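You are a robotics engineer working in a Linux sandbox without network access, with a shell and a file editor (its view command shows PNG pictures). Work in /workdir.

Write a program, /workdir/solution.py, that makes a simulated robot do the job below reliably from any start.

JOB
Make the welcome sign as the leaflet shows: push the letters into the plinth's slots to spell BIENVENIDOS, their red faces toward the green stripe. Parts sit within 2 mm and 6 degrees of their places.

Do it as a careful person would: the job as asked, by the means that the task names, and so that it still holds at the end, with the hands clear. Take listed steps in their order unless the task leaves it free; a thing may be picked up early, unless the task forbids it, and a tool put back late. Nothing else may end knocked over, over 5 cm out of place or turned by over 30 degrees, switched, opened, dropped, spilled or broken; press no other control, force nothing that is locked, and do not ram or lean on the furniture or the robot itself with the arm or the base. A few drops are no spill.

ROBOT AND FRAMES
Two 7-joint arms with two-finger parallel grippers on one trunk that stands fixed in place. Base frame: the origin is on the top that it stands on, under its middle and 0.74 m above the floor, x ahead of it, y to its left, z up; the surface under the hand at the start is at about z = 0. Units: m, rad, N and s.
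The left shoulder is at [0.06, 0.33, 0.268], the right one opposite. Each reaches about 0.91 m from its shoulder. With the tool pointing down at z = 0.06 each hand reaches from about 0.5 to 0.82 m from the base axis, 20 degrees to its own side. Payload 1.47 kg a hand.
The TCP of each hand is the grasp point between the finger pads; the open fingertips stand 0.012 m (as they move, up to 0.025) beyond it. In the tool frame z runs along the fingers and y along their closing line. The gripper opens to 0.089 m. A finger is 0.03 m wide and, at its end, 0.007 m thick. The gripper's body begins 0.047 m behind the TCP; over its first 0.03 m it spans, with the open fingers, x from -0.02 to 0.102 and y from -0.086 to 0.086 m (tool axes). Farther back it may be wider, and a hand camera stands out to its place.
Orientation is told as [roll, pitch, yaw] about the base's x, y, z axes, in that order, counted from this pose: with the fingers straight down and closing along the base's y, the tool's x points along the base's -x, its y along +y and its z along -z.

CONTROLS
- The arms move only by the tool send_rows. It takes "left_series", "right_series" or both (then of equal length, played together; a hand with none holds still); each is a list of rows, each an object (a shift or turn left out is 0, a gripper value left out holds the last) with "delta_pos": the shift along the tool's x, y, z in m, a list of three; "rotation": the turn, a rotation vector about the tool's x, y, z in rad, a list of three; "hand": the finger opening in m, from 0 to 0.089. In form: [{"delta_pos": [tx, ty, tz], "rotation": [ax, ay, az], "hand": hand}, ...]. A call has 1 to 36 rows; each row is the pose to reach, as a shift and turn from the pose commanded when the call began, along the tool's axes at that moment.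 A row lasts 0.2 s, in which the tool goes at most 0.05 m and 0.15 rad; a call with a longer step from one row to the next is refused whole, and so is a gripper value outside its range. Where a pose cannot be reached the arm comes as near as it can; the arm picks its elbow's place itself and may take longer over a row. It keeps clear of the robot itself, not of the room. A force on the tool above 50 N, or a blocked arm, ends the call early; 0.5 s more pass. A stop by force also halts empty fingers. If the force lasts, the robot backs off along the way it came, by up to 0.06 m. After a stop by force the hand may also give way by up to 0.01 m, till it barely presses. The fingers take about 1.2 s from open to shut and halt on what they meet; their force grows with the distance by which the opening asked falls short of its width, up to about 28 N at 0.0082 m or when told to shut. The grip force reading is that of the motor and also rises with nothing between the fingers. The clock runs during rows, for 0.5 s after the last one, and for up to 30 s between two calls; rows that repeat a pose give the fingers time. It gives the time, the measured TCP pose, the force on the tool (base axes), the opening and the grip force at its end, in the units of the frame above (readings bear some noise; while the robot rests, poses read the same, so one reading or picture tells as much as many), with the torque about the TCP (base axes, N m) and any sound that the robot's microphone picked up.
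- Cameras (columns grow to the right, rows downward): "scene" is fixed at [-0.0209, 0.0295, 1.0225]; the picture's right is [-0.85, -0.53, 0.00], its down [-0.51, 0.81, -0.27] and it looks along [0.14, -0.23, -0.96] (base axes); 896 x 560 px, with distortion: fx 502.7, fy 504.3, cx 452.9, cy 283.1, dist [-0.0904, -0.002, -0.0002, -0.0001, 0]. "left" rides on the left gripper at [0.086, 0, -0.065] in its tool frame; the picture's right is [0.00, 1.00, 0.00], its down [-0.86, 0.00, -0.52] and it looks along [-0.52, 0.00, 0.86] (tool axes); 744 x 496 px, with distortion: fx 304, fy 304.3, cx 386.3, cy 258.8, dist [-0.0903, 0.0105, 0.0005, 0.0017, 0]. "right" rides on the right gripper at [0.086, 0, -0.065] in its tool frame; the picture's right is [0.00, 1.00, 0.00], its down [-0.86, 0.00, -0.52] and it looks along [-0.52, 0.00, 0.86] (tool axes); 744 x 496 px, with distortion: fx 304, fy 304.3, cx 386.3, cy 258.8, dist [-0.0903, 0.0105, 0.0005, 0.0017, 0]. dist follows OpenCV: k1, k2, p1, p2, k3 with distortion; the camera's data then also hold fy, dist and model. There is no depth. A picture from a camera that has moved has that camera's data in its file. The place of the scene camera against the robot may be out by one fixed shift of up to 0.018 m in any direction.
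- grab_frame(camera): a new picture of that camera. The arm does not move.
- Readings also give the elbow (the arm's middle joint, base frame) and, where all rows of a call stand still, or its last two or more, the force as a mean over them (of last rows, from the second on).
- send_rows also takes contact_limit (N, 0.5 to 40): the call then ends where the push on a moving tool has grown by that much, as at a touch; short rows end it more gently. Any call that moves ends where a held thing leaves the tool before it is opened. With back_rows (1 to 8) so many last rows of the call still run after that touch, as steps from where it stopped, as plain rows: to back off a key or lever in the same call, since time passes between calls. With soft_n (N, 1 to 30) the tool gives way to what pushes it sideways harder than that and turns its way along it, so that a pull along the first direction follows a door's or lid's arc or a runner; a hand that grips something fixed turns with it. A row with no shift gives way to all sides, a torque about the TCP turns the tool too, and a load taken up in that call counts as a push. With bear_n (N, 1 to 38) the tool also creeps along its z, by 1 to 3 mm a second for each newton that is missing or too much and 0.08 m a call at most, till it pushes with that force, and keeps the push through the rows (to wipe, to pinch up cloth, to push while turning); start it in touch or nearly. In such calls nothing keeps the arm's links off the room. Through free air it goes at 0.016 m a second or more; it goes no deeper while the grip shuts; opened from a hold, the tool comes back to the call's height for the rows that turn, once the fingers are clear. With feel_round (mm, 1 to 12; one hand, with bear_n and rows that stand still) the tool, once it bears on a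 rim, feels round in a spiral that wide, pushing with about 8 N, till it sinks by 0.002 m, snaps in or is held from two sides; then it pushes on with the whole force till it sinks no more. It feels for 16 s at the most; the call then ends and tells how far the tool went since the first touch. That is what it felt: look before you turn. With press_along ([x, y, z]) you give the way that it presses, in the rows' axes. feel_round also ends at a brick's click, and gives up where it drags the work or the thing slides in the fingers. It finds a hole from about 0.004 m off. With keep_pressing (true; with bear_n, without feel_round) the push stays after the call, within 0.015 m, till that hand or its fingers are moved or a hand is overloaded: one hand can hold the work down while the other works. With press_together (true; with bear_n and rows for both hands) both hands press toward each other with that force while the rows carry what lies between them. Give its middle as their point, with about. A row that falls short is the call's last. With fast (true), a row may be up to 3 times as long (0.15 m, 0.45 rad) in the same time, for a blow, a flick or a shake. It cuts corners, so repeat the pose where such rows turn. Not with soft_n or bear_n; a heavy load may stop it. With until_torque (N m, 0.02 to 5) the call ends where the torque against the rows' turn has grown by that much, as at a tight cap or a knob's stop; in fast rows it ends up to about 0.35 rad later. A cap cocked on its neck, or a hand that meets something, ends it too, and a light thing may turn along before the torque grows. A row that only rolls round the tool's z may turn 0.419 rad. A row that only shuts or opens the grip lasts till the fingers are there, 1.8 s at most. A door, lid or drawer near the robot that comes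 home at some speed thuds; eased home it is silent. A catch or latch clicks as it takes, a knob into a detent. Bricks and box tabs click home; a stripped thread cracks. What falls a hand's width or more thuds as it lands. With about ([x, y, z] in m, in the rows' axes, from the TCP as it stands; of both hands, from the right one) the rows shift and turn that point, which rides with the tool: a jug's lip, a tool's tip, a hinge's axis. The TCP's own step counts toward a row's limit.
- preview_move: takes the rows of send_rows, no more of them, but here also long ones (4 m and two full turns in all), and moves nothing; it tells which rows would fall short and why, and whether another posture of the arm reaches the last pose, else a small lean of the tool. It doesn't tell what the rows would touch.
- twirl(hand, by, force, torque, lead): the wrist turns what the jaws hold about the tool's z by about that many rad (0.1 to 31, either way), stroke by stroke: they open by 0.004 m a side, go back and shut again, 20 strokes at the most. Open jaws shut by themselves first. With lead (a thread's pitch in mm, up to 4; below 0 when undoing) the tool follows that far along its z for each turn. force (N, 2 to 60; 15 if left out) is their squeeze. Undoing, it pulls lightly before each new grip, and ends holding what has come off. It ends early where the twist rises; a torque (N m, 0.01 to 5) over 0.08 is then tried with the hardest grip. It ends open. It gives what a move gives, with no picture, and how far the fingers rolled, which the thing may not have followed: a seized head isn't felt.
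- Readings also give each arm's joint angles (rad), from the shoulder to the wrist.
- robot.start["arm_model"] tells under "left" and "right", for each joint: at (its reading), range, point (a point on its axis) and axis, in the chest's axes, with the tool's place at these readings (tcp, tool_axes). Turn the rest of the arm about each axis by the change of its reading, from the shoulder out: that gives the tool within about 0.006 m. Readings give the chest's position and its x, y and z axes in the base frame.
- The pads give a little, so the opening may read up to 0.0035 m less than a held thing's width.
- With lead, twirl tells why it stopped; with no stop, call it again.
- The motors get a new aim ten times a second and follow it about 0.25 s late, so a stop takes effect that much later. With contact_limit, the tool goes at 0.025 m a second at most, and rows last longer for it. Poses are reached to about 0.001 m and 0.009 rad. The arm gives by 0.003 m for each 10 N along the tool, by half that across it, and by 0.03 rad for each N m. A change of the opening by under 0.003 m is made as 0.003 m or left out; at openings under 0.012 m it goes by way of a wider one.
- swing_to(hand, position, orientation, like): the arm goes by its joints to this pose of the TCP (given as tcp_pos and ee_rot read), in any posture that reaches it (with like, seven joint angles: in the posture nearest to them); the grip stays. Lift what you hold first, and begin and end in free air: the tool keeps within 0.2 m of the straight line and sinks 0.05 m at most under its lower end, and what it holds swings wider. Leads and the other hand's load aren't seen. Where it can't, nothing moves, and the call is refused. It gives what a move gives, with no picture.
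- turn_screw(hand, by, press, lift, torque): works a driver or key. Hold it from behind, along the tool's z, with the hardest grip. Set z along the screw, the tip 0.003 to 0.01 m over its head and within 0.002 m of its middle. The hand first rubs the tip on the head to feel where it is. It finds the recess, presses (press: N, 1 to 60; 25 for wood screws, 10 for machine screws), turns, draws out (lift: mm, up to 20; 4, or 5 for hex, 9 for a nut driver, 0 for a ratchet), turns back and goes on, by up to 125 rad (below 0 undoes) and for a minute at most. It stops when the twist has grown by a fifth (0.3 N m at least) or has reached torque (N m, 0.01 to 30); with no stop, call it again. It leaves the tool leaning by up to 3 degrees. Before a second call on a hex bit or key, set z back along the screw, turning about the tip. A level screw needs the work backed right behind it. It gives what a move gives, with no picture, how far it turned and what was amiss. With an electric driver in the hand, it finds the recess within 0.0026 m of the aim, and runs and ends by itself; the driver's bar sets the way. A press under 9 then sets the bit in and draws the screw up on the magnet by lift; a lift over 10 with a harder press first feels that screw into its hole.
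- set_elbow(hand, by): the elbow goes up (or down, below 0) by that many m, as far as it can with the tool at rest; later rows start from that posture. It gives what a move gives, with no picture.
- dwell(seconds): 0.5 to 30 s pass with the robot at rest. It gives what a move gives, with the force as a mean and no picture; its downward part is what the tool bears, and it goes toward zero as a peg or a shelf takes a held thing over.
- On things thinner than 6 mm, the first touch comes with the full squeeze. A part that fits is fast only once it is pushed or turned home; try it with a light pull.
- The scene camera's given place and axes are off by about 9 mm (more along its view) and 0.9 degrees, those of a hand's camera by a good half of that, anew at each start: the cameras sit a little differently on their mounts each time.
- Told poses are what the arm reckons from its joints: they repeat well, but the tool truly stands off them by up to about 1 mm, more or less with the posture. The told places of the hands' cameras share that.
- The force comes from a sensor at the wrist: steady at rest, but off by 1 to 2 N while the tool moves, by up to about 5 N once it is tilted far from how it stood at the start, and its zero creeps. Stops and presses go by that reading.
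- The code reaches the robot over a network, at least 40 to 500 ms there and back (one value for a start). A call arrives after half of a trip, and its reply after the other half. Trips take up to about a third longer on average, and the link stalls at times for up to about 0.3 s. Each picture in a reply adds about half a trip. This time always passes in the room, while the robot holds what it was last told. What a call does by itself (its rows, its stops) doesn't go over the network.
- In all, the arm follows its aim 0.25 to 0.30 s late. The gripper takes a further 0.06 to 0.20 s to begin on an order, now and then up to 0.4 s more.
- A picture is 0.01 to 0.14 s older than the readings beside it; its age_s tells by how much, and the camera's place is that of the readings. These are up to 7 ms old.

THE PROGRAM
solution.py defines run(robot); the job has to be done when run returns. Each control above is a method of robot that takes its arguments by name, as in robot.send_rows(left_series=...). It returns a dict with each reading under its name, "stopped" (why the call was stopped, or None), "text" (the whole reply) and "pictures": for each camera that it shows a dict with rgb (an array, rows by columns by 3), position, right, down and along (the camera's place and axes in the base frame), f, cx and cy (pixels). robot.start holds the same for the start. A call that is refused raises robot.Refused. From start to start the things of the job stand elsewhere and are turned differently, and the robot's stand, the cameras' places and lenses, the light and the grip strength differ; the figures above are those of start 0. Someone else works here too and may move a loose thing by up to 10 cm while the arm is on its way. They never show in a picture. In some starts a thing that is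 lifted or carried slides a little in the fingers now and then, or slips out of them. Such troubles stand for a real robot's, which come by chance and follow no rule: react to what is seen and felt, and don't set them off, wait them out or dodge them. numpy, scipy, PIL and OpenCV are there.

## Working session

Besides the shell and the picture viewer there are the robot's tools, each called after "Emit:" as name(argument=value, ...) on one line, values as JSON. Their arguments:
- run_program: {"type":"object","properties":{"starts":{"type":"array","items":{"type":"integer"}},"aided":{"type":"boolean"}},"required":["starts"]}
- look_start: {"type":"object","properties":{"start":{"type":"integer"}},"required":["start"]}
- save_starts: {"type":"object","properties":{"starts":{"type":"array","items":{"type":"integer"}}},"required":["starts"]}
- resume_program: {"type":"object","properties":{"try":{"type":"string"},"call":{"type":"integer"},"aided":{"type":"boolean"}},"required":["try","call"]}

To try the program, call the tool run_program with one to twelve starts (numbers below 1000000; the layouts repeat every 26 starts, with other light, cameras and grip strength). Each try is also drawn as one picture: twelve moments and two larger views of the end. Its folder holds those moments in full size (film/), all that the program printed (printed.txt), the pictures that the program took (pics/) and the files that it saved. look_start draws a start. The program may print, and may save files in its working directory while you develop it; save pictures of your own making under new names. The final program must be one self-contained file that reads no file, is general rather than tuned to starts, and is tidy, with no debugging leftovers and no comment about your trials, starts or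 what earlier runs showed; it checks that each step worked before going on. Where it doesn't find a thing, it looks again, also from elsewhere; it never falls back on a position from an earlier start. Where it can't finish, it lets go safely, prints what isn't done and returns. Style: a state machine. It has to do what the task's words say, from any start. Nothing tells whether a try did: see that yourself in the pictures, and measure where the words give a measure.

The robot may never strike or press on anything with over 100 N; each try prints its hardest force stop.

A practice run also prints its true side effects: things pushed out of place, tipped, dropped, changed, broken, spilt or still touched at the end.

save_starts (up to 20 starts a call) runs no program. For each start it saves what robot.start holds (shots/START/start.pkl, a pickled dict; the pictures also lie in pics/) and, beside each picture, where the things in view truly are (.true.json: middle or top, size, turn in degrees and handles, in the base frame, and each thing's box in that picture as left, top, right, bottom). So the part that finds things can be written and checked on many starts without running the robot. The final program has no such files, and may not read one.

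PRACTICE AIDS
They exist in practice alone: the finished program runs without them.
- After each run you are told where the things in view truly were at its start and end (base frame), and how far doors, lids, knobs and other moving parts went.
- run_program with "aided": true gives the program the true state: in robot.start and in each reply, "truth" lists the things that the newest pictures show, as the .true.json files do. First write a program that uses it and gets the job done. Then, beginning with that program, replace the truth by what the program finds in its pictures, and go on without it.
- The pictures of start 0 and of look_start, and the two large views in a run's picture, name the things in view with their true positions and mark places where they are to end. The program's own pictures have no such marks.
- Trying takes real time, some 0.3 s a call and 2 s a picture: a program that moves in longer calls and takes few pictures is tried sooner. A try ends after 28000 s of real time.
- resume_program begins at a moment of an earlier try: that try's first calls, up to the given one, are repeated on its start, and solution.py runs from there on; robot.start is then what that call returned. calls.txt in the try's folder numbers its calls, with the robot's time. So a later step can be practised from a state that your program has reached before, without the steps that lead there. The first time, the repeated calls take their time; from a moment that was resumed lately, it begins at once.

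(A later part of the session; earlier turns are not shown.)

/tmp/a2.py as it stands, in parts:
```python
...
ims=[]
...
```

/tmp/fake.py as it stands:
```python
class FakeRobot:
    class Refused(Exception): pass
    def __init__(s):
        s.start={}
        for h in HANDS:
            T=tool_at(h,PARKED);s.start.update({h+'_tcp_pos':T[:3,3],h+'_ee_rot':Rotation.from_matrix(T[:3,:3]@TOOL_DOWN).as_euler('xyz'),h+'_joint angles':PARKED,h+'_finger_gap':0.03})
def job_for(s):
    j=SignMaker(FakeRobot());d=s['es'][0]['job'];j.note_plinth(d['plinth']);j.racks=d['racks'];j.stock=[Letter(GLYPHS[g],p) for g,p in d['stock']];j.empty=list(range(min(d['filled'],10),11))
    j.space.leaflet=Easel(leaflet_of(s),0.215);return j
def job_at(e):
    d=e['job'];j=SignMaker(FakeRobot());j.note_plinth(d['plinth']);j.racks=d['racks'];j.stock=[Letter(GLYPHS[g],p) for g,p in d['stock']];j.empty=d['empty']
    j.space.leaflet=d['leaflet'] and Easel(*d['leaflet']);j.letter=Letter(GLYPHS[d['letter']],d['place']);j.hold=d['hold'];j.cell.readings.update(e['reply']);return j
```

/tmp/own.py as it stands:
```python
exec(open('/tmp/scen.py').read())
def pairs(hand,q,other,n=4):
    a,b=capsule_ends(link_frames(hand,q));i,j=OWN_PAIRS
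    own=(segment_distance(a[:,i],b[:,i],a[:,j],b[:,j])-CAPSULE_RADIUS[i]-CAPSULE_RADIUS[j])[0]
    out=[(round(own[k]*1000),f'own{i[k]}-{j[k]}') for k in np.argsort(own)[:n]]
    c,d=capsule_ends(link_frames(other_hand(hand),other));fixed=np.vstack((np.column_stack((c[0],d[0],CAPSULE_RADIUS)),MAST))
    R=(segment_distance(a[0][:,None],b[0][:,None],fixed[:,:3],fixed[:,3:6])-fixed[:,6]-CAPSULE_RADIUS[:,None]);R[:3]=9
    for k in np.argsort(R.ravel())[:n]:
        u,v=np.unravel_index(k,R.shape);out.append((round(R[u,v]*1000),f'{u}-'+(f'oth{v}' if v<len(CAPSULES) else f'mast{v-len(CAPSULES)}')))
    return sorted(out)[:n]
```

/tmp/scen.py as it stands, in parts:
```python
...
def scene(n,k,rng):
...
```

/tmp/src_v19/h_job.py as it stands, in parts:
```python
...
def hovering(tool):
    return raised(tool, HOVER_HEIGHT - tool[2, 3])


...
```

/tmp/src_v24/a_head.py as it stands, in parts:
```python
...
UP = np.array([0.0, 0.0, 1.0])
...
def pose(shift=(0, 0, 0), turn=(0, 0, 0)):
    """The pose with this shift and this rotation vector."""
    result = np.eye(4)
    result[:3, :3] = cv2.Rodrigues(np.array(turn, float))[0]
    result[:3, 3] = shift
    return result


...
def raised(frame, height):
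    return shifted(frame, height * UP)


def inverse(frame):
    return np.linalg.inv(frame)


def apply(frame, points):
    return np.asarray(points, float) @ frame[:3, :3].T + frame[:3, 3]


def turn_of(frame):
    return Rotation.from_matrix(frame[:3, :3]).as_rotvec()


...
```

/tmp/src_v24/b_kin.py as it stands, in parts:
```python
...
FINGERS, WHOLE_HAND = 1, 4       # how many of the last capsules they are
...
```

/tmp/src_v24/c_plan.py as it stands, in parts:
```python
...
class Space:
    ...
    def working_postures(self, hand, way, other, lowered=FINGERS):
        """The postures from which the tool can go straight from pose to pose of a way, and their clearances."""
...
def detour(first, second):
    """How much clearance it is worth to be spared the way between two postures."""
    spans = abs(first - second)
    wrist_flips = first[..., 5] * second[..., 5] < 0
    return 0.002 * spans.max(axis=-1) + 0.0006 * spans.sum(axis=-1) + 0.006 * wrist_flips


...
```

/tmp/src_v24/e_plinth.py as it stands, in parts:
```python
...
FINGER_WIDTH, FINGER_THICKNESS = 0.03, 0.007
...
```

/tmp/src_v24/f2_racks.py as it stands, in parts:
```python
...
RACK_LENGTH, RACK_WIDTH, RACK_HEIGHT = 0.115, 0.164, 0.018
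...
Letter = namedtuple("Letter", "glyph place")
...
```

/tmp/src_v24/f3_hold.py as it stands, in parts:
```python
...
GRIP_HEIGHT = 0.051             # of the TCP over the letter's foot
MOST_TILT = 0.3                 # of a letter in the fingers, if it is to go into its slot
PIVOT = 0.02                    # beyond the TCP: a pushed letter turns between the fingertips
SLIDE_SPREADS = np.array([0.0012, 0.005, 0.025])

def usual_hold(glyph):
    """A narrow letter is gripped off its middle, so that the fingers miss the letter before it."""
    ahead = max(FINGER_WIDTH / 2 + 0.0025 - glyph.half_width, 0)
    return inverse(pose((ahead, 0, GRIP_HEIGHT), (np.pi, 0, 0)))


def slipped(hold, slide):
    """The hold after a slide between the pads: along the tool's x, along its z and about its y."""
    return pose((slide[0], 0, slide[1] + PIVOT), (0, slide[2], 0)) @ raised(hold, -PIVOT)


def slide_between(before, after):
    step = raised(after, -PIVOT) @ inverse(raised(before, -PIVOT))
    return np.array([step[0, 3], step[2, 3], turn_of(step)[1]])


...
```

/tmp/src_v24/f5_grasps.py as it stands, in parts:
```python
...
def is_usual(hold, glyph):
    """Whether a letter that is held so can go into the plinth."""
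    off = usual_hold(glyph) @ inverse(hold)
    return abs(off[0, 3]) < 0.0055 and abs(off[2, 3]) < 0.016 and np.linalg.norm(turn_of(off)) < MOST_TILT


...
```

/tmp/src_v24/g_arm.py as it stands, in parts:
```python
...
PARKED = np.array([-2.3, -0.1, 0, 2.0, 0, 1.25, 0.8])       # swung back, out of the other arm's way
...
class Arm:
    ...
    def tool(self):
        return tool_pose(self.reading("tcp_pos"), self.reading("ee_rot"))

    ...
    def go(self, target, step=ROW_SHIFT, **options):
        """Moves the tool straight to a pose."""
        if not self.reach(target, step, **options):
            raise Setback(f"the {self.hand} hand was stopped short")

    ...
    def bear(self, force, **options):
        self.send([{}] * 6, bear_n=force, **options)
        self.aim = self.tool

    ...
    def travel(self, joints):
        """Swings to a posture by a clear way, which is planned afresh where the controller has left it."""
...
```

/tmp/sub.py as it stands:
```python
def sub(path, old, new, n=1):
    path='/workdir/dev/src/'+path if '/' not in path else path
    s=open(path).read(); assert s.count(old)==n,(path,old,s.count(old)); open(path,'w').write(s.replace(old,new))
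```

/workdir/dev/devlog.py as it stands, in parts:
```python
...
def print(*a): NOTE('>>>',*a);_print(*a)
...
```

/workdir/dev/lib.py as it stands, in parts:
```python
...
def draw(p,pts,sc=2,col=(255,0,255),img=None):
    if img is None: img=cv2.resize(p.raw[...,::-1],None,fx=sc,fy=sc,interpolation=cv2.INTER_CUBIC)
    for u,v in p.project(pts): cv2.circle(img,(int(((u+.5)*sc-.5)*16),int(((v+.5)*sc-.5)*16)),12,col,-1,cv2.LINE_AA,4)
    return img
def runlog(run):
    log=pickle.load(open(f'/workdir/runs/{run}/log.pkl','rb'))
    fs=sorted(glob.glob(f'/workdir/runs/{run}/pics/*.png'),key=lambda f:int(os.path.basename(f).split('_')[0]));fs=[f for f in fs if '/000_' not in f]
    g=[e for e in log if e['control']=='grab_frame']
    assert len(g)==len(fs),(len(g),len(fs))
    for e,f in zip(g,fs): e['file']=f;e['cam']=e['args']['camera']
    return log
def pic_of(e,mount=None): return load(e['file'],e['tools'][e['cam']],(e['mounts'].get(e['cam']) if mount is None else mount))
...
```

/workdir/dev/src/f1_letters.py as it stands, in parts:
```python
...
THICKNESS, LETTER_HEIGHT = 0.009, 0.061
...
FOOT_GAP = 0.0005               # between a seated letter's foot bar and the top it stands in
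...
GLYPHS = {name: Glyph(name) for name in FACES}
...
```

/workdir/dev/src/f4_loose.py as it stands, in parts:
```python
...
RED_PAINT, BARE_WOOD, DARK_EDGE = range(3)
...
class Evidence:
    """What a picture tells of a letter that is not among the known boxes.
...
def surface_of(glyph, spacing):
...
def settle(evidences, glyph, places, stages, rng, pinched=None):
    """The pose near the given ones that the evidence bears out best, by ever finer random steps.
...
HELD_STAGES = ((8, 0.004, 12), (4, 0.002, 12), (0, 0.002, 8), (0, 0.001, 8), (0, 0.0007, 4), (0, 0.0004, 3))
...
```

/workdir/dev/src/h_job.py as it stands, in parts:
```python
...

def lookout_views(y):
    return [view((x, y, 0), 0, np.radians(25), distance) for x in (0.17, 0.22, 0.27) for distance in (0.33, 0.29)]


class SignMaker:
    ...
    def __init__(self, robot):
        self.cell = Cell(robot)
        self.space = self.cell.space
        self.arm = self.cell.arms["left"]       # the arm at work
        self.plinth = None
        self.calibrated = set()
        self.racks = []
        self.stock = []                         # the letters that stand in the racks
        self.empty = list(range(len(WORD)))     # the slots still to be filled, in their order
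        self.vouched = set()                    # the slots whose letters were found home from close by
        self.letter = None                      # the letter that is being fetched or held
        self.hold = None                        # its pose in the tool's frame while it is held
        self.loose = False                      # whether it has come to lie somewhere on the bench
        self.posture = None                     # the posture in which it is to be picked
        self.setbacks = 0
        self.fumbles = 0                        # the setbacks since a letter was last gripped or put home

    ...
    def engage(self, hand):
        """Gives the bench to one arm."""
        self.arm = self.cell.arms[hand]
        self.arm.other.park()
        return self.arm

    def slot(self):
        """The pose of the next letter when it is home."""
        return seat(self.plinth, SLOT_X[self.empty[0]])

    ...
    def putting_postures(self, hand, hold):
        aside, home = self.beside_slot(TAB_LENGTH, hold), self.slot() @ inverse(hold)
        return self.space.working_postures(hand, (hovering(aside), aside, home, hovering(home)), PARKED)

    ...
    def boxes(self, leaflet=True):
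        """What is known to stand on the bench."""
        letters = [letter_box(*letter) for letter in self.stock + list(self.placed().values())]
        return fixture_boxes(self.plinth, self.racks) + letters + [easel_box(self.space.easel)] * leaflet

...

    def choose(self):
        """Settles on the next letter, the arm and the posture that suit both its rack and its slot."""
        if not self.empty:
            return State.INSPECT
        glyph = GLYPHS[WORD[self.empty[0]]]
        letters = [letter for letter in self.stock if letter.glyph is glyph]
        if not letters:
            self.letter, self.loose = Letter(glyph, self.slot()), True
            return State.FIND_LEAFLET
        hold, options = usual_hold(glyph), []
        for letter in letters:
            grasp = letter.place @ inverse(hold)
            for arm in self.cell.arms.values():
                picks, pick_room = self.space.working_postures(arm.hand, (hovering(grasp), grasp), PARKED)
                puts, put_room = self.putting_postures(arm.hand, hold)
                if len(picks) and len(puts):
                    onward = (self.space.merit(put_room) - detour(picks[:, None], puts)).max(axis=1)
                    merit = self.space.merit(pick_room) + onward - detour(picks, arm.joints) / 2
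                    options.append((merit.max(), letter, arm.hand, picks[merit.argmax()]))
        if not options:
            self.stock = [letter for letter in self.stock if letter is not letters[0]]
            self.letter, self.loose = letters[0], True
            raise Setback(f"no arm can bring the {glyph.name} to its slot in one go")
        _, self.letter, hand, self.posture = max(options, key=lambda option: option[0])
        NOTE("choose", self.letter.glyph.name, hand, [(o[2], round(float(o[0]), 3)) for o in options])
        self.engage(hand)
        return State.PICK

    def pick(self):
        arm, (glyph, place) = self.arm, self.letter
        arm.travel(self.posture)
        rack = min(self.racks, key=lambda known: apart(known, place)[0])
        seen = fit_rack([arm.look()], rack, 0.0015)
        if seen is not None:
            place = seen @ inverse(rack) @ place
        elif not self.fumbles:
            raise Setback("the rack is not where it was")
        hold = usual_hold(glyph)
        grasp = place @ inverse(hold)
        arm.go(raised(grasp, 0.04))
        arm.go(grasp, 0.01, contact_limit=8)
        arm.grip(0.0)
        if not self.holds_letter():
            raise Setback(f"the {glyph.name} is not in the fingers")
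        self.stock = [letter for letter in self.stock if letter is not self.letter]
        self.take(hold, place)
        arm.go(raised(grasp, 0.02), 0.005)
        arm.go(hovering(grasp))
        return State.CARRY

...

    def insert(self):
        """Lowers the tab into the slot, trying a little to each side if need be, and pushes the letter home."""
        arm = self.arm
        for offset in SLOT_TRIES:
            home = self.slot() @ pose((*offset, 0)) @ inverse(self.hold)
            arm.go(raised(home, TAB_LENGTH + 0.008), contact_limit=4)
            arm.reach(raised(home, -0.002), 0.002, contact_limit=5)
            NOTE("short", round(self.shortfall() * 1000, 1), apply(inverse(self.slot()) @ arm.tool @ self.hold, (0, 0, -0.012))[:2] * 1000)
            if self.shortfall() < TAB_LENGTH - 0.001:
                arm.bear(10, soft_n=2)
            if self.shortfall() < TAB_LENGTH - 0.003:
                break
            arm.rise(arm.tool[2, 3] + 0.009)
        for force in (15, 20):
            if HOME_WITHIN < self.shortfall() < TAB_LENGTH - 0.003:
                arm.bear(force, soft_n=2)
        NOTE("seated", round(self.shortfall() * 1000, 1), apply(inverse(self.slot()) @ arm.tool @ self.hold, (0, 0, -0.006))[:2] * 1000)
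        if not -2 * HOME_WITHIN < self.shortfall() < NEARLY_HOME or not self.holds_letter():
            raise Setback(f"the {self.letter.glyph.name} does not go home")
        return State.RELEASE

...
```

```bash
cd /workdir; python3 - <<'EOF'
exec(open('/tmp/sub.py').read())
sub('f3_hold.py','''MOST_TILT = 0.3                 # of a letter in the fingers, if it is to go into its slot
''','''LEANS = np.radians((0, 7, -7, 14, -14))     # of the hand, where it has to keep off the robot's columns
MOST_TILT = 0.35                # of a letter in the fingers, if it is to go into its slot
''')
sub('f3_hold.py','''def usual_hold(glyph):
    """A narrow letter is gripped off its middle, so that the fingers miss the letter before it."""
    ahead = max(FINGER_WIDTH / 2 + 0.0025 - glyph.half_width, 0)
    return inverse(pose((ahead, 0, GRIP_HEIGHT), (np.pi, 0, 0)))
''','''def usual_hold(glyph, lean=0.0):
    """The hold of a hand that leans so far ahead; off the letter's middle if need be, to miss the letter before it."""
    behind = FINGER_WIDTH / 2 + max(-lean, 0) * (LETTER_HEIGHT - GRIP_HEIGHT + PIVOT)
    ahead = max(behind + 0.0025 - glyph.half_width, 0)
    return slipped(inverse(pose((ahead, 0, GRIP_HEIGHT), (np.pi, 0, 0))), (0, 0, lean))
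''')
sub('f5_grasps.py','''    off = usual_hold(glyph) @ inverse(hold)
    return abs(off[0, 3]) < 0.0055 and abs(off[2, 3]) < 0.016 and np.linalg.norm(turn_of(off)) < MOST_TILT
''','''    turn = turn_of(hold @ inverse(usual_hold(glyph)))
    along, down, _ = slide_between(usual_hold(glyph, turn[1]), hold)
    return np.linalg.norm(turn) < MOST_TILT and abs(along) < 0.0055 and abs(down) < 0.016
''')
sub('h_job.py','''        self.posture = None                     # the posture in which it is to be picked
''','''        self.pickup = None                      # how it is to be taken from its rack
''')
sub('h_job.py','''def lookout_views(y):''','''# A way to take a letter from its rack: with which hand, how it is then held, from which posture, and how good that is.
Pickup = namedtuple("Pickup", "letter hand hold posture merit")


def lookout_views(y):''')
sub('h_job.py','''    def choose(self):
        """Settles on the next letter, the arm and the posture that suit both its rack and its slot."""
''','''    def pickups(self, letters):
        """The ways to take one of these letters that suit both its rack and its slot."""
        for arm, lean in product(self.cell.arms.values(), LEANS):
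            hold = usual_hold(letters[0].glyph, lean)
            puts, put_room = self.putting_postures(arm.hand, hold)
            for letter in letters if len(puts) else ():
                grasp = letter.place @ inverse(hold)
                picks, pick_room = self.space.working_postures(arm.hand, (hovering(grasp), grasp), PARKED, WHOLE_HAND)
                if len(picks):
                    onward = (self.space.merit(put_room) - detour(picks[:, None], puts)).max(axis=1)
                    merit = self.space.merit(pick_room) + onward - detour(picks, arm.joints) / 2 - 0.025 * abs(lean)
                    yield Pickup(letter, arm.hand, hold, picks[merit.argmax()], merit.max())

    def choose(self):
        """Settles on the best way to fetch the next letter; after setbacks, on the next best ones in turn."""
''')
sub('h_job.py','''        hold, options = usual_hold(glyph), []
        for letter in letters:
            grasp = letter.place @ inverse(hold)
            for arm in self.cell.arms.values():
                picks, pick_room = self.space.working_postures(arm.hand, (hovering(grasp), grasp), PARKED)
                puts, put_room = self.putting_postures(arm.hand, hold)
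                if len(picks) and len(puts):
                    onward = (self.space.merit(put_room) - detour(picks[:, None], puts)).max(axis=1)
                    merit = self.space.merit(pick_room) + onward - detour(picks, arm.joints) / 2
                    options.append((merit.max(), letter, arm.hand, picks[merit.argmax()]))
        if not options:
''','''        options = sorted(self.pickups(letters), key=lambda pickup: -pickup.merit)
        if not options:
''')
sub('h_job.py','''        _, self.letter, hand, self.posture = max(options, key=lambda option: option[0])
        NOTE("choose", self.letter.glyph.name, hand, [(o[2], round(float(o[0]), 3)) for o in options])
        self.engage(hand)
''','''        self.pickup = options[self.fumbles % len(options)]
        self.letter = self.pickup.letter
        NOTE("choose", glyph.name, self.fumbles, [(o.hand[0], round(slide_between(usual_hold(glyph), o.hold)[2] * 57.3), round(o.merit * 1000)) for o in options[:6]])
        self.engage(self.pickup.hand)
''')
sub('h_job.py','''        arm, (glyph, place) = self.arm, self.letter
        arm.travel(self.posture)
''','''        arm, (glyph, place), hold = self.arm, self.letter, self.pickup.hold
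        arm.travel(self.pickup.posture)
''')
sub('h_job.py','''        hold = usual_hold(glyph)
        grasp = place @ inverse(hold)
        arm.go(raised(grasp, 0.04))''','''        grasp = place @ inverse(hold)
        arm.go(raised(grasp, 0.04))''')
sub('h_job.py','''                arm.bear(10, soft_n=2)
''','''                self.push_letter(10)
''')
sub('h_job.py','''                arm.bear(force, soft_n=2)
''','''                self.push_letter(force)
''')
sub('h_job.py','''    def insert(self):''','''    def push_letter(self, force):
        """Pushes the held letter toward its tab, giving way to the sides."""
        self.arm.bear(force, soft_n=2, press_along=(-self.hold[:3, 2]).tolist())

    def insert(self):''')
EOF
cat > dev/exp9.py <<'EOF'
MOST_SETBACKS=8
EOF
cat > /tmp/t5.py <<'EOF'
exec(open('/tmp/own.py').read())
def NOTE(*a): print('  ',*a)
rng=np.random.default_rng(0)
spots={'B':[(0.125,-0.52)],'I':[(0.125,0.21),(0.125,-0.46)],'E':[(0.185,0.15),(0.185,-0.52)],'N':[(0.065,-0.46),(0.125,0.15)],'V':[(0.065,0.21)],'D':[(0.065,-0.52)],'O':[(0.185,0.21)],'S':[(0.065,0.15)]}
for n in (18,12):
  j=scene(n,0,rng);dx=0 if n==18 else 0.05
  j.stock=[Letter(GLYPHS[g],pose((p[0]+dx,p[1],RACK_HEIGHT+FOOT_GAP),-np.pi/2*UP)) for g,ps in spots.items() for p in ps]
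  j.engage=lambda h:None;j.empty=list(range(11))
  t=time.time()
  while j.empty:
    j.choose();print('     at',j.letter.place[:2,3],is_usual(j.pickup.hold,j.letter.glyph));j.stock=[l for l in j.stock if l is not j.letter];j.empty.pop(0)
  print(time.time()-t)
EOF
python3 /tmp/t5.py | paste - - | cut -c1-200; dev/build.sh dev/devlog.py dev/exp9.py
```

```text
   choose B 0 [('r', 7, 31), ('r', 14, 29), ('r', 0, 27), ('r', -7, 25), ('r', -14, 22)]	     at [ 0.125 -0.52 ] True
   choose I 0 [('r', 7, 33), ('r', 0, 32), ('r', 0, 27), ('r', 14, 27), ('r', 14, 27), ('r', 7, 24)]	     at [0.125 0.21 ] True
   choose E 0 [('r', 0, 37), ('r', 0, 34), ('r', 7, 33), ('r', 7, 33), ('l', 7, 33), ('r', -7, 32)]	     at [0.185 0.15 ] True
   choose N 0 [('r', -7, 31), ('r', 0, 30), ('l', 0, 29), ('l', 7, 27), ('l', -7, 27), ('r', 7, 26)]	     at [0.125 0.15 ] True
   choose V 0 [('r', 14, 10), ('r', 7, 10), ('l', 7, 9), ('l', 14, 8), ('l', 0, 8)]	     at [0.065 0.21 ] True
   choose E 0 [('r', 0, 30), ('r', -7, 27), ('r', 7, 27), ('r', 14, 24), ('r', -14, 23)]	     at [ 0.185 -0.52 ] True
   choose N 0 [('r', 7, 27), ('r', 0, 20), ('r', 14, 19)]	     at [ 0.065 -0.46 ] True
   choose I 0 [('r', 0, 22), ('r', -7, 16), ('r', 7, 15), ('r', 14, 8), ('r', -14, -2)]	     at [ 0.125 -0.46 ] True
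   choose D 0 [('r', -7, 15), ('r', 0, 15), ('r', -14, 13), ('r', 7, 10), ('r', 14, 6)]	     at [ 0.065 -0.52 ] True
   choose O 0 [('r', 14, 12), ('r', 7, 7), ('r', 0, 3), ('r', -7, -2), ('r', -14, -18)]	     at [0.185 0.21 ] True
   choose S 0 [('r', -7, 4), ('r', 0, 3), ('r', -14, -16)]	     at [0.065 0.15 ] True
5.31906270980835	   choose B 0 [('r', 0, 34), ('r', 7, 33), ('r', 14, 30), ('r', -7, 25), ('r', -14, 23)]
     at [ 0.175 -0.52 ] True	   choose I 0 [('r', 0, 36), ('r', 7, 33), ('r', -7, 33), ('r', 14, 30), ('r', 14, 29), ('l', 0, 28)]
     at [0.175 0.21 ] True	   choose E 0 [('r', 0, 37), ('r', 0, 37), ('l', 0, 36), ('r', -7, 34), ('r', 7, 34), ('r', 7, 34)]
     at [ 0.235 -0.52 ] True	   choose N 0 [('r', 0, 36), ('r', -7, 33), ('l', 0, 31), ('r', 7, 31), ('l', 7, 31), ('r', -14, 30)]
     at [0.175 0.15 ] True	   choose V 0 [('r', 7, 20), ('r', 14, 17), ('r', 0, 17), ('l', 7, 16), ('l', 0, 16), ('l', 14, 13)]
     at [0.115 0.21 ] True	   choose E 0 [('l', 0, 35), ('l', 7, 32), ('l', 14, 29), ('r', -14, 29), ('r', 0, 29), ('l', -7, 29)]
     at [0.235 0.15 ] True	   choose N 0 [('r', 0, 28), ('r', 7, 27), ('r', 14, 24), ('r', -7, 9)]
     at [ 0.115 -0.46 ] True	   choose I 0 [('r', 0, 32), ('r', -7, 29), ('r', 7, 29), ('r', -14, 26), ('r', 14, 25)]
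     at [ 0.175 -0.46 ] True	   choose D 0 [('r', 0, 31), ('r', -7, 28), ('r', 7, 28), ('r', 14, 25), ('r', -14, 25)]
     at [ 0.115 -0.52 ] True	   choose O 0 [('r', 7, 24), ('r', 14, 22), ('r', 0, 19), ('r', -7, 16), ('r', -14, 13), ('l', 0, 5)]
     at [0.235 0.21 ] True	   choose S 0 [('r', 7, 20), ('r', 0, 19), ('r', -7, 15), ('r', 14, 9), ('r', -14, 3)]
     at [0.115 0.15 ] True	5.9249186515808105
```

Emit:
run_program(starts=[148,143,145,149], aided=true)

```text
start 148: the program ran to its end; ended at 636 s after 378 calls; force stops 0; side effects: none; picture: runs/027_start148/film.png
truly, at the start (base frame, m): sign plinth middle [0.194, -0.206, 0.019], turned -92.0 degrees; red letter b middle [0.125, -0.52, 0.043], turned -90.0 degrees; red letter i middle [0.125, 0.21, 0.043], turned -90.0 degrees; red letter e middle [0.185, 0.15, 0.043], turned -90.0 degrees; red letter n middle [0.065, -0.46, 0.043], turned -90.0 degrees; red letter v middle [0.065, 0.21, 0.043], turned -90.0 degrees; red letter e middle [0.185, -0.52, 0.043], turned -90.0 degrees; red letter n middle [0.125, 0.15, 0.043], turned -90.0 degrees; red letter i middle [0.125, -0.46, 0.043], turned -90.0 degrees; red letter d middle [0.065, -0.52, 0.043], turned -90.0 degrees; red letter o middle [0.185, 0.21, 0.043], turned -90.0 degrees; red letter s middle [0.065, 0.15, 0.043], turned -90.0 degrees; leaflet middle [0.385, -0.054, 0.133], turned -94.0 degrees
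truly, at the end (base frame, m): sign plinth middle [0.194, -0.206, 0.019], turned -92.0 degrees; red letter b middle [0.202, -0.019, 0.063], turned -92.0 degrees; red letter i middle [0.201, -0.053, 0.063], turned -93.0 degrees; red letter e middle [0.199, -0.085, 0.063], turned -92.0 degrees; red letter n middle [0.192, -0.248, 0.063], turned -92.0 degrees; red letter v middle [0.196, -0.167, 0.063], turned -92.0 degrees; red letter e middle [0.194, -0.208, 0.063], turned -92.0 degrees; red letter n middle [0.197, -0.124, 0.063], turned -92.0 degrees; red letter i middle [0.191, -0.282, 0.063], turned -93.0 degrees; red letter d middle [0.189, -0.315, 0.063], turned -92.0 degrees; red letter o middle [0.187, -0.354, 0.063], turned -92.0 degrees; red letter s middle [0.186, -0.393, 0.063], turned -92.0 degrees; handle bar middle [0.025, 0.62, 0.018], turned -90.0 degrees; orange key middle [0.063, 0.455, 0.031], turned -90.0 degrees; cross divider middle [0.125, 0.595, 0.03], turned -90.0 degrees
The sign is done.
filled 11 calls 378 clock 635.9

start 143: the program ran to its end; ended at 736 s after 407 calls; force stops 0; side effects: none; picture: runs/027_start143/film.png
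truly, at the start (base frame, m): sign plinth middle [0.203, -0.192, 0.019], turned -86.0 degrees; red letter b middle [0.175, -0.52, 0.043], turned -90.0 degrees; red letter i middle [0.175, 0.21, 0.043], turned -90.0 degrees; red letter e middle [0.235, 0.15, 0.043], turned -90.0 degrees; red letter n middle [0.115, -0.46, 0.043], turned -90.0 degrees; red letter v middle [0.115, 0.21, 0.043], turned -90.0 degrees; red letter e middle [0.235, -0.52, 0.043], turned -90.0 degrees; red letter n middle [0.175, 0.15, 0.043], turned -90.0 degrees; red letter i middle [0.175, -0.46, 0.043], turned -90.0 degrees; red letter d middle [0.115, -0.52, 0.043], turned -90.0 degrees; red letter o middle [0.235, 0.21, 0.043], turned -90.0 degrees; red letter s middle [0.115, 0.15, 0.043], turned -90.0 degrees; leaflet middle [0.469, -0.221, 0.133], turned -97.0 degrees
truly, at the end (base frame, m): sign plinth middle [0.203, -0.192, 0.019], turned -86.0 degrees; red letter b middle [0.191, -0.006, 0.063], turned -86.0 degrees; red letter i middle [0.193, -0.039, 0.063], turned -86.0 degrees; red letter e middle [0.195, -0.071, 0.063], turned -86.0 degrees; red letter n middle [0.206, -0.234, 0.063], turned -86.0 degrees; red letter v middle [0.201, -0.154, 0.063], turned -87.0 degrees; red letter e middle [0.204, -0.194, 0.063], turned -86.0 degrees; red letter n middle [0.198, -0.111, 0.063], turned -87.0 degrees; red letter i middle [0.208, -0.268, 0.063], turned -86.0 degrees; red letter d middle [0.21, -0.301, 0.063], turned -86.0 degrees; red letter o middle [0.213, -0.341, 0.063], turned -87.0 degrees; red letter s middle [0.215, -0.38, 0.063], turned -87.0 degrees; handle bar middle [0.075, 0.62, 0.018], turned -90.0 degrees
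The sign is done.
filled 11 calls 407 clock 735.4

start 145: the program ran to its end; ended at 1150 s after 591 calls; force stops 0; side effects: none; picture: runs/027_start145/film.png
truly, at the start (base frame, m): sign plinth middle [0.206, -0.207, 0.019], turned 89.0 degrees; red letter b middle [0.175, -0.52, 0.043], turned -90.0 degrees; red letter i middle [0.175, 0.21, 0.043], turned -90.0 degrees; red letter e middle [0.235, 0.15, 0.043], turned -90.0 degrees; red letter n middle [0.115, -0.46, 0.043], turned -90.0 degrees; red letter v middle [0.115, 0.21, 0.043], turned -90.0 degrees; red letter e middle [0.235, -0.52, 0.043], turned -90.0 degrees; red letter n middle [0.175, 0.15, 0.043], turned -90.0 degrees; red letter i middle [0.175, -0.46, 0.043], turned -90.0 degrees; red letter d middle [0.115, -0.52, 0.043], turned -90.0 degrees; red letter o middle [0.235, 0.21, 0.043], turned -90.0 degrees; red letter s middle [0.115, 0.15, 0.043], turned -90.0 degrees; leaflet middle [0.409, -0.225, 0.133], turned -98.0 degrees
truly, at the end (base frame, m): sign plinth middle [0.206, -0.207, 0.019], turned 89.0 degrees; red letter b middle [0.203, -0.394, 0.063], turned 88.0 degrees; red letter i middle [0.207, -0.131, 0.063], turned 89.0 degrees; red letter e middle [0.206, -0.206, 0.063], turned 89.0 degrees; red letter n middle [0.204, -0.289, 0.063], turned 89.0 degrees; red letter v middle [0.205, -0.246, 0.063], turned 89.0 degrees; red letter e middle [0.204, -0.329, 0.063], turned 89.0 degrees; red letter n middle [0.206, -0.166, 0.063], turned 89.0 degrees; red letter i middle [0.203, -0.361, 0.063], turned 89.0 degrees; red letter d middle [0.208, -0.098, 0.063], turned 89.0 degrees; red letter o middle [0.295, 0.06, 0.005], turned -85.0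 degrees; red letter s middle [0.115, 0.15, 0.043], turned -90.0 degrees; handle bar middle [0.075, 0.62, 0.018], turned -90.0 degrees
INSERT: the B does not go home
PICK: the rack is not where it was
CARRY: the right arm was stopped on its way
The O has to be put down and gripped afresh.
HAND_OVER: the O sits badly in the fingers
The O has to be put down and gripped afresh.
HAND_OVER: the O sits badly in the fingers
The O has to be put down and gripped afresh.
HAND_OVER: the O sits badly in the fingers
Not done: the O in slot 10, the S in slot 11
filled 9 calls 591 clock 1149.4

start 149: the program ran to its end; ended at 563 s after 330 calls; force stops 0; side effects: none; picture: runs/027_start149/film.png
truly, at the start (base frame, m): sign plinth middle [0.211, -0.135, 0.019], turned -96.0 degrees; red letter b middle [0.175, -0.52, 0.043], turned -90.0 degrees; red letter i middle [0.175, 0.21, 0.043], turned -90.0 degrees; red letter e middle [0.235, 0.15, 0.043], turned -90.0 degrees; red letter n middle [0.115, -0.46, 0.043], turned -90.0 degrees; red letter v middle [0.115, 0.21, 0.043], turned -90.0 degrees; red letter e middle [0.235, -0.52, 0.043], turned -90.0 degrees; red letter n middle [0.175, 0.15, 0.043], turned -90.0 degrees; red letter i middle [0.175, -0.46, 0.043], turned -90.0 degrees; red letter d middle [0.115, -0.52, 0.043], turned -90.0 degrees; red letter o middle [0.235, 0.21, 0.043], turned -90.0 degrees; red letter s middle [0.115, 0.15, 0.043], turned -90.0 degrees; leaflet middle [0.494, -0.095, 0.133], turned -90.0 degrees
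truly, at the end (base frame, m): sign plinth middle [0.211, -0.135, 0.019], turned -96.0 degrees; red letter b middle [0.232, 0.051, 0.063], turned -96.0 degrees; red letter i middle [0.228, 0.017, 0.063], turned -97.0 degrees; red letter e middle [0.225, -0.014, 0.063], turned -97.0 degrees; red letter n middle [0.206, -0.176, 0.063], turned -97.0 degrees; red letter v middle [0.215, -0.097, 0.063], turned -97.0 degrees; red letter e middle [0.211, -0.137, 0.063], turned -96.0 degrees; red letter n middle [0.22, -0.054, 0.063], turned -96.0 degrees; red letter i middle [0.202, -0.211, 0.063], turned -97.0 degrees; red letter d middle [0.199, -0.244, 0.063], turned -97.0 degrees; red letter o middle [0.194, -0.283, 0.063], turned -97.0 degrees; red letter s middle [0.19, -0.321, 0.063], turned -96.0 degrees; handle bar middle [0.075, 0.62, 0.018], turned -90.0 degrees
The sign is done.
filled 11 calls 330 clock 563.0
```

```bash
cd /workdir; n=$(grep -n ">>> INSERT" runs/027_start145/notes.txt | cut -d: -f1); sed -n "$((n-52)),$((n+22))p" runs/027_start145/notes.txt | cut -c1-190
```

```text
   #74 136.3 send_ r [174.5 -520.6 70.1] [-0.1 -0.1 90.1] F[0.4, -0.2, 0.4] g9.0   
   #75 138.0 send_ r [174.7 -521.4 90.0] [0.0 -0.1 90.1] F[-0.2, -0.3, -0.2] g9.0   
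   #76 140.3 send_ r [174.4 -520.5 189.6] [0.0 -0.1 90.0] F[0.2, -0.2, 0.3] g9.0   
== CARRY
   #77 143.3 swing r [223.3 -393.8 189.1] [0.1 -0.1 -91.1] F[-0.1, -0.1, 0.4] g9.0 q[1.8,0.6,-2.5,2.6,-2.8,-1.1,0.6]  
== APPROACH
   #78 144.5 send_ r [222.9 -394.0 179.9] [0.1 -0.1 -91.2] F[0.1, 0.1, 0.5] g9.0  cont=8 
   #80 pic right ('b', 'in tool', array([ 0.1,  0. , 29.8]), 4)
fit_plinth 202 36 [-0.0015 -0.0008  0.0044]
spread [-2.7  1.9] sag 2.9
   #81 149.5 send_ r [224.6 -395.1 109.4] [0.0 -0.1 -90.7] F[0.3, 0.3, 0.1] g9.0  cont=4 
== GAUGE
   #82 151.8 send_ r [224.7 -395.1 104.9] [0.0 -0.1 -90.7] F[0.1, -0.5, 0.5] g9.0  cont=3 the force on the tool changed by as much as was asked
   #84 pic right ('b', 'in tool', array([ 0.2, -0.7, 29.9]), 4)
fit_plinth 183 31 [ 0.     -0.0004 -0.0005]
spread [-2.7  2. ]
hold [0.4843 3.8156 0.5786]
   #85 154.2 send_ r [225.1 -396.0 113.4] [-0.1 -0.5 -91.1] F[0.2, -0.3, 0.0] g9.0   
== INSERT
   #86 155.8 send_ r [202.8 -395.6 113.2] [-0.1 -0.4 -91.0] F[0.0, -0.2, -0.1] g9.0  cont=4 
   #87 157.6 send_ r [203.3 -396.2 106.2] [-0.1 -0.4 -91.0] F[-0.3, -0.1, 0.6] g9.0  cont=5 the force on the tool changed by as much as was asked
short 12.9 [-0.7628 -0.1489]
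   #88 158.5 send_ r [203.2 -395.4 115.2] [-0.1 -0.4 -91.0] F[0.2, 0.0, 0.0] g9.0   
   #89 159.4 send_ r [203.2 -395.4 113.1] [-0.1 -0.4 -91.0] F[-0.1, -0.1, 0.0] g9.0  cont=4 
   #90 161.3 send_ r [202.5 -395.2 106.3] [0.2 -1.0 -91.0] F[-0.3, 0.0, 0.7] g9.0  cont=5 the force on the tool changed by as much as was asked
short 13.0 [-0.444   0.2666]
   #91 162.2 send_ r [203.2 -395.0 115.4] [0.2 -1.0 -91.0] F[-0.1, 0.2, 0.1] g9.0   
   #92 163.1 send_ r [202.6 -394.2 113.1] [-0.1 -0.4 -91.1] F[0.1, -0.3, 0.6] g9.0  cont=4 
   #93 165.0 send_ r [203.0 -393.8 106.4] [-0.1 -0.3 -91.0] F[-0.3, 0.3, 0.7] g9.0  cont=5 the force on the tool changed by as much as was asked
short 13.1 [1.766  0.1869]
   #94 165.9 send_ r [202.6 -393.9 115.5] [0.0 -0.4 -91.0] F[0.6, -0.3, 0.2] g9.0   
   #95 166.8 send_ r [202.7 -396.3 113.3] [-0.1 -0.4 -90.5] F[0.0, 0.0, 0.1] g9.0  cont=4 
   #96 168.7 send_ r [203.1 -396.8 106.3] [-0.1 -0.4 -90.5] F[0.3, 0.0, 0.7] g9.0  cont=5 the force on the tool changed by as much as was asked
short 13.0 [-1.367   0.0452]
   #97 169.6 send_ r [203.2 -396.6 115.2] [0.0 -0.4 -90.5] F[-0.1, 0.1, 0.3] g9.0   
   #98 170.6 send_ r [202.5 -395.2 113.2] [-0.3 -0.9 -91.0] F[0.0, -0.1, 0.7] g9.0  cont=4 
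   #99 172.3 send_ r [201.9 -395.5 107.4] [-0.3 -0.9 -91.0] F[-0.2, 0.0, 0.7] g9.0  cont=5 the force on the tool changed by as much as was asked
short 14.1 [-0.6849  1.4632]
   #100 173.2 send_ r [202.2 -395.2 116.4] [-0.2 -0.9 -91.0] F[-0.3, -0.3, 0.0] g9.0   
   #101 174.2 send_ r [204.4 -395.2 113.0] [-0.1 -0.4 -91.0] F[-0.1, 0.3, 0.1] g9.0  cont=4 
   #102 175.8 send_ r [204.1 -395.4 107.2] [-0.1 -0.4 -91.0] F[-0.1, 0.2, 0.8] g9.0  cont=5 the force on the tool changed by as much as was asked
short 13.9 [ 0.0492 -0.9368]
   #103 176.7 send_ r [204.0 -395.1 116.2] [0.0 -0.4 -91.0] F[0.4, 0.0, 0.0] g9.0   
   #104 177.6 send_ r [202.5 -392.6 113.1] [-0.1 -0.5 -91.0] F[0.2, -0.3, -0.3] g9.0  cont=4 
   #105 179.5 send_ r [203.2 -392.6 106.7] [-0.1 -0.4 -91.0] F[0.0, 0.1, 1.0] g9.0  cont=5 the force on the tool changed by as much as was asked
short 13.4 [2.8353 0.0053]
   #106 180.4 send_ r [202.3 -393.1 115.8] [-0.1 -0.4 -91.0] F[-0.4, -0.1, -0.2] g9.0   
   #107 181.3 send_ r [203.7 -397.3 112.8] [0.4 -0.6 -90.5] F[-0.1, -0.2, -0.1] g9.0  cont=4 
   #108 183.1 send_ r [203.6 -397.9 107.1] [0.4 -0.6 -90.5] F[-0.1, -0.3, 0.7] g9.0  cont=5 the force on the tool changed by as much as was asked
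short 13.8 [-2.6561 -1.0742]
   #109 184.0 send_ r [203.6 -397.9 116.5] [0.4 -0.6 -90.5] F[0.1, -0.2, 0.4] g9.0   
seated 23.2 [-2.6572 -1.0322]
>>> INSERT: the B does not go home
== RECOVER
   #110 185.3 send_ r [203.5 -397.3 190.3] [0.4 -0.6 -90.5] F[0.0, 0.2, -0.2] g9.0   
== CARRY
   #111 186.8 swing r [225.3 -395.7 189.5] [-0.1 -0.7 -90.9] F[0.3, -0.2, 0.3] g9.0 q[1.4,0.9,-2.3,2.7,-2.5,-1.2,0.2]  
== APPROACH
   #112 187.7 send_ r [225.2 -395.4 183.0] [-0.1 -0.7 -90.9] F[0.3, 0.1, 0.0] g9.0  cont=8 
   #114 pic right ('b', 'in tool', array([ 0.8, -0.1, 32.1]), 7)
fit_plinth 198 36 [ 0.0002  0.0005 -0.0009]
spread [-1.8  1.9] sag 1.8
   #115 192.8 send_ r [224.5 -395.3 111.3] [-0.1 -0.7 -90.9] F[0.0, 0.2, 0.1] g9.0  cont=4 
== GAUGE
   #116 194.8 send_ r [224.6 -395.0 107.2] [-0.1 -0.6 -90.9] F[0.2, 0.5, 0.5] g9.0  cont=3 the force on the tool changed by as much as was asked
   #118 pic right ('b', 'in tool', array([ 0.5,  0.4, 32.2]), 7)
fit_plinth 185 32 [-0.     -0.0002 -0.0001]
spread [-1.8  2. ]
hold [1.2346 6.0604 1.5558]
   #119 197.3 send_ r [224.2 -395.7 116.1] [0.2 -1.3 -90.8] F[0.7, 0.0, -0.1] g9.0   
== INSERT
   #120 198.9 send_ r [203.0 -395.3 115.6] [0.0 -1.7 -90.9] F[0.1, -0.1, -0.2] g9.0  cont=4 
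   #121 200.9 send_ r [202.7 -395.3 106.3] [0.0 -1.7 -90.9] F[-0.2, -0.1, 0.3] g9.0  cont=5 the force on the tool changed by as much as was asked
short 10.7 [-0.1555 -0.1162]
   #122 202.8 send_ r [202.7 -395.6 106.2] [0.1 -1.5 -90.9] F[-0.8, 0.3, 11.4] g9.0  bear=10 soft=2 
```

```bash
cd /workdir; grep -B4 ">>> PICK" runs/027_start145/notes.txt | cut -c1-200; awk '/>>> CARRY/{f=1} f' runs/027_start145/notes.txt | grep -v " swing [lr] \|pic [a-z]*$" | cut -c1-200 | head -100
```

```text
== PICK
   #145 244.8 swing r [174.0 -466.9 189.3] [-0.1 0.0 90.2] F[0.0, 0.0, 0.1] g30.1 q[0.7,1.1,-2.3,2.7,-2.4,-1.4,2.6]  
   #147 pic right
fit_rack 27 [ 0.0004  0.0001 -0.    ]
>>> PICK: the rack is not where it was
>>> CARRY: the right arm was stopped on its way
== RECOVER
   #421 720.7 send_ r [230.8 -59.5 189.2] [0.1 -0.1 -91.3] F[0.3, 0.2, -0.1] g30.1   
   #422 721.6 send_ r [231.0 -59.5 190.4] [0.1 -0.1 -91.3] F[0.3, 0.1, 0.1] g30.1   
   #423 722.5 send_ r [231.0 -59.5 190.3] [0.1 -0.1 -91.3] F[0.2, 0.3, 0.1] g30.1   
== FIND_LEAFLET
leaflet 391 [-0.186  0.19 ]
== SEARCH
rough [ 0.2808 -0.0642  0.024 ] [ 0.2906 -0.0672  0.0055] (np.float64(1431.8734805651814), np.float64(0.03815665256013944))
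close 3 [ 0.2909 -0.0669  0.0046] (np.float64(1625.7479833121533), np.float64(0.03288343696173379)) [ 0.  1. -0.]
== GATHER
   vs truth ('o', [-0.1, 0.1, -0.5], 90) tilt 90
gather right LAY_DOWN (np.float64(0.0464), np.float64(0.0344), array([ 0.,  0., -1.]), np.float64(0.006821186508940656)) [ 0.      0.7544 41.4745] [ 0.     -0.9659 -0.2588]
   #455 807.0 send_ r [313.9 -69.6 190.3] [-0.2 14.8 -7.3] F[-0.1, 0.2, 0.4] g46.1   
   #456 812.9 send_ r [313.6 -70.1 58.5] [-0.2 14.8 -7.3] F[0.8, 0.2, 0.7] g46.1  cont=8 
   #457 815.5 send_ r [313.5 -69.6 30.9] [-0.2 14.6 -7.2] F[0.4, 0.3, 0.4] g46.1  cont=4 the force on the tool changed by as much as was asked
   #458 817.2 send_ r [314.2 -69.5 31.1] [-0.1 14.9 -7.1] F[0.7, 0.1, 0.7] g33.6   
   #459 818.9 send_ r [314.8 -70.6 59.2] [0.0 15.3 -7.2] F[0.5, 0.4, 0.1] g33.6   
   #460 820.6 send_ r [314.9 -71.0 190.6] [0.0 15.4 -7.2] F[0.3, 0.1, 0.3] g33.6   
== LAY_DOWN
>>> The O has to be put down and gripped afresh.
   #462 824.4 send_ r [320.4 42.5 65.3] [-0.1 15.0 -39.4] F[0.4, 0.4, 0.7] g33.6   
   #463 828.0 send_ r [321.5 42.6 30.9] [-0.1 15.0 -39.4] F[0.2, 0.3, 0.5] g33.6  cont=3 the force on the tool changed by as much as was asked
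   #464 828.9 send_ r [321.3 42.6 32.0] [-0.2 14.9 -39.4] F[0.4, 0.3, 0.5] g33.6   
   #465 830.2 send_ r [321.3 42.6 31.9] [-0.2 14.9 -39.4] F[0.5, 0.3, 0.4] g49.6   
   #466 832.1 send_ r [331.6 34.6 80.7] [-0.1 14.9 -39.4] F[0.6, 0.7, 0.6] g49.6   
   #467 833.8 send_ r [330.7 34.2 190.7] [-0.1 14.9 -39.4] F[0.4, 0.2, 0.2] g49.6   
   #468 835.1 send_ r [330.7 34.2 190.5] [-0.1 14.9 -39.4] F[0.2, 0.3, 0.3] g29.4   
== FIND_LEAFLET
== SEARCH
rough [0.2931 0.0654 0.005 ] [0.3035 0.057  0.0047] (np.float64(1654.1927753502193), np.float64(0.04337354514605971))
close 3 [0.303  0.0572 0.0046] (np.float64(1827.3086628608767), np.float64(0.03114665064100934)) [0. 1. 0.]
== GATHER
   vs truth ('o', [0.0, 0.2, -0.5], 90) tilt 90
gather right HAND_OVER (np.float64(0.0464), np.float64(0.0344), array([ 0.,  0., -1.]), np.float64(0.009799994342894308)) [-0.     -3.1147  3.    ] [-0. -1. -0.]
   #489 897.0 send_ r [286.5 70.7 190.0] [0.0 0.0 -39.6] F[0.5, 0.1, 0.4] g46.7   
   #490 903.1 send_ r [286.4 70.2 55.1] [-0.1 0.0 -39.6] F[0.7, 0.5, 0.6] g46.7  cont=8 
   #491 905.4 send_ r [286.6 70.9 26.1] [-0.1 0.0 -39.6] F[0.3, 0.1, 0.4] g46.7  cont=4 
   #492 906.9 send_ r [286.6 71.0 25.9] [0.0 0.0 -39.6] F[0.5, 0.4, 1.0] g34.6   
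   #493 908.6 send_ r [286.5 71.3 55.0] [0.0 0.0 -39.6] F[0.5, 0.2, 0.5] g34.6   
   #494 910.3 send_ r [285.8 70.5 189.8] [-0.1 0.0 -39.6] F[0.8, 0.6, 0.2] g34.6   
== HAND_OVER
   #499 pic right ('o', 'in tool', array([-21.3,  -0.6,  22.2]), 48)
held (np.float64(4837.413169420544), np.float64(0.054832667654228805)) [-0.1266  8.0054 -7.0541] [ 6.6913 -0.      0.    ] [0.2495 0.0088 0.2362]
>>> HAND_OVER: the O sits badly in the fingers
== RECOVER
   #500 920.8 send_ r [249.4 -12.8 237.6] [-0.3 -45.1 90.2] F[0.5, 0.3, 0.1] g34.6   
== LAY_DOWN
>>> The O has to be put down and gripped afresh.
   #504 928.3 send_ r [317.1 61.8 60.5] [0.0 -0.3 -174.2] F[0.7, 0.4, 0.3] g34.6   
   #505 931.9 send_ r [317.5 61.8 25.8] [0.0 -0.5 -174.3] F[0.7, 0.0, 0.8] g34.6  cont=3 the force on the tool changed by as much as was asked
   #506 932.8 send_ r [317.7 61.6 26.6] [0.2 0.0 -174.2] F[0.7, 0.5, 0.3] g34.6   
   #507 934.1 send_ r [317.7 61.6 26.5] [0.2 0.0 -174.2] F[0.5, 0.3, 0.5] g50.6   
   #508 936.0 send_ r [316.8 61.6 76.6] [0.2 0.0 -174.3] F[0.5, 0.7, 0.2] g50.6   
   #509 937.5 send_ r [315.8 60.8 189.9] [0.1 0.0 -174.3] F[0.7, 0.2, -0.1] g50.6   
   #510 939.0 send_ r [315.9 61.0 189.9] [0.2 0.0 -174.3] F[0.5, 0.6, 0.0] g30.4   
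== FIND_LEAFLET
== SEARCH
rough [0.3104 0.0614 0.005 ] [0.2974 0.0595 0.0047] (np.float64(1647.8982609544814), np.float64(0.04206320827487519))
close 3 [0.2971 0.0597 0.0046] (np.float64(1830.8289702644993), np.float64(0.03562250359497059)) [ 0.  1. -0.]
== GATHER
   vs truth ('o', [1.1, 0.7, -0.5], 90) tilt 90
gather right HAND_OVER (np.float64(0.0464), np.float64(0.0344), array([ 0., -0., -1.]), np.float64(0.0097999943428943)) [-0.     -3.1147  3.    ] [ 0. -1.  0.]
   #530 1004.1 send_ r [318.0 62.4 189.6] [-0.1 0.1 -174.3] F[0.1, 0.1, 0.4] g46.4   
   #531 1010.2 send_ r [318.6 61.5 55.4] [0.0 0.0 -174.3] F[0.2, -0.3, 0.0] g46.4  cont=8 
   #532 1012.6 send_ r [318.0 61.8 25.2] [0.0 0.0 -174.4] F[0.3, 0.4, 0.3] g46.4  cont=4 
   #533 1014.1 send_ r [318.0 61.7 25.4] [0.0 0.0 -174.3] F[0.2, 0.1, 0.7] g34.6   
   #534 1015.8 send_ r [318.5 61.3 55.7] [0.0 0.0 -174.3] F[0.3, 0.5, -0.1] g34.6   
   #535 1017.5 send_ r [318.2 61.3 189.5] [0.0 0.1 -174.4] F[0.4, 0.0, -0.1] g34.6   
== HAND_OVER
   #539 pic right ('o', 'in tool', array([-21.8,   0.1,  21.4]), 45)
held (np.float64(5261.647005973565), np.float64(0.050778602051951664)) [-0.4052  6.6505 -5.0861] [ 2.7175 -0.      0.    ] [0.2505 0.0096 0.238 ]
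>>> HAND_OVER: the O sits badly in the fingers
== RECOVER
   #540 1024.6 send_ r [250.1 -12.5 237.8] [0.3 -44.8 89.7] F[0.3, 0.5, 0.1] g34.6   
== LAY_DOWN
>>> The O has to be put down and gripped afresh.
   #543 1030.4 send_ r [317.0 61.4 59.5] [-0.2 -0.2 -174.4] F[0.3, 0.4, 0.2] g34.6   
   #544 1034.0 send_ r [317.2 61.4 25.5] [-0.2 -0.2 -174.4] F[0.7, 0.4, 0.4] g34.6  cont=3 the force on the tool changed by as much as was asked
   #545 1034.9 send_ r [316.5 61.8 26.3] [-0.2 -0.2 -174.4] F[0.5, 0.5, 0.3] g34.6   
   #546 1036.2 send_ r [316.5 61.8 26.2] [-0.2 -0.2 -174.4] F[0.2, 0.2, 0.1] g50.6   
   #547 1038.1 send_ r [316.6 61.4 76.0] [-0.2 -0.2 -174.4] F[0.2, 0.6, 0.1] g50.6   
   #548 1039.6 send_ r [316.9 61.5 190.3] [-0.3 -0.1 -174.4] F[0.5, 0.1, 0.4] g50.6   
   #549 1040.9 send_ r [316.9 61.5 189.9] [-0.2 -0.1 -174.4] F[0.5, 0.2, 0.2] g30.4   
== FIND_LEAFLET
== SEARCH
rough [0.3096 0.0618 0.005 ] [0.2954 0.0598 0.0047] (np.float64(1723.0608555175736), np.float64(0.03391637282245144))
close 3 [0.2954 0.0596 0.0046] (np.float64(1853.4766795517614), np.float64(0.03204528200437706)) [-0.  1. -0.]
== GATHER
   vs truth ('o', [1.4, -0.4, -0.5], 90) tilt 90
gather right HAND_OVER (np.float64(0.0464), np.float64(0.0344), array([-0.,  0., -1.]), np.float64(0.009799994342894304)) [ 0.     -3.1147  3.    ] [ 0. -1.  0.]
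   #570 1106.7 send_ r [316.9 61.7 189.6] [0.1 -0.2 -175.1] F[0.5, 0.2, 0.3] g46.4   
   #571 1112.8 send_ r [316.6 61.7 55.5] [0.1 -0.2 -175.1] F[0.3, 0.0, 0.3] g46.4  cont=8 
   #572 1115.1 send_ r [316.8 61.6 25.4] [0.1 -0.2 -175.1] F[0.3, 0.4, 0.6] g46.4  cont=4 
   #573 1116.6 send_ r [316.7 61.5 25.2] [0.1 -0.2 -175.1] F[0.5, 0.6, 0.6] g34.6   
   #574 1118.3 send_ r [316.4 61.2 56.1] [0.1 -0.2 -175.1] F[0.7, 0.1, 0.0] g34.6   
   #575 1120.0 send_ r [316.1 61.0 190.3] [0.0 0.0 -175.0] F[0.7, 0.2, 0.1] g34.6   
== HAND_OVER
   #578 pic right ('o', 'in tool', array([-21.5,  -0.1,  21.1]), 45)
held (np.float64(5058.542697137529), np.float64(0.04670441978109849)) [-0.0623  7.2011 -6.1252] [ 3.4138  0.     -0.    ] [0.25   0.0092 0.2367]
```

```bash
cd /workdir; cat > /tmp/t6.py <<'EOF'
exec(open('/workdir/dev/lib.py').read());exec(open('/tmp/fake.py').read())
log=runlog('027_start145');ims=[]
for n in (499,539):
    e=log[n-1];j=job_at(e);p=pic_of(e);g=j.letter.glyph
    ev=Evidence(p,j.boxes(),e['gaps']['right'])
    exp=p.tool@j.hold
    f=settle([ev],g,np.tile(exp,(12,1,1)),HELD_STAGES,j.space.rng,p.tool[:3,1])
    S=surface_of(g,0.002)
    im=draw(p,apply(exp,S.points[S.colours==BARE_WOOD][::3]),col=(0,255,0));im=draw(p,apply(f.place,g.corners),img=im)
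    v=cv2.resize(np.clip(ev.votes[...,::-1]*120+128,0,255).astype(np.uint8),None,fx=2,fy=2)
    ims+= [im[200:800,450:1100],v[200:800,450:1100]]
cv2.imwrite('dev/m1.png',np.vstack([np.hstack(ims[:2]),np.hstack(ims[2:])]))
EOF
python3 /tmp/t6.py
```

```text
(no output)
```

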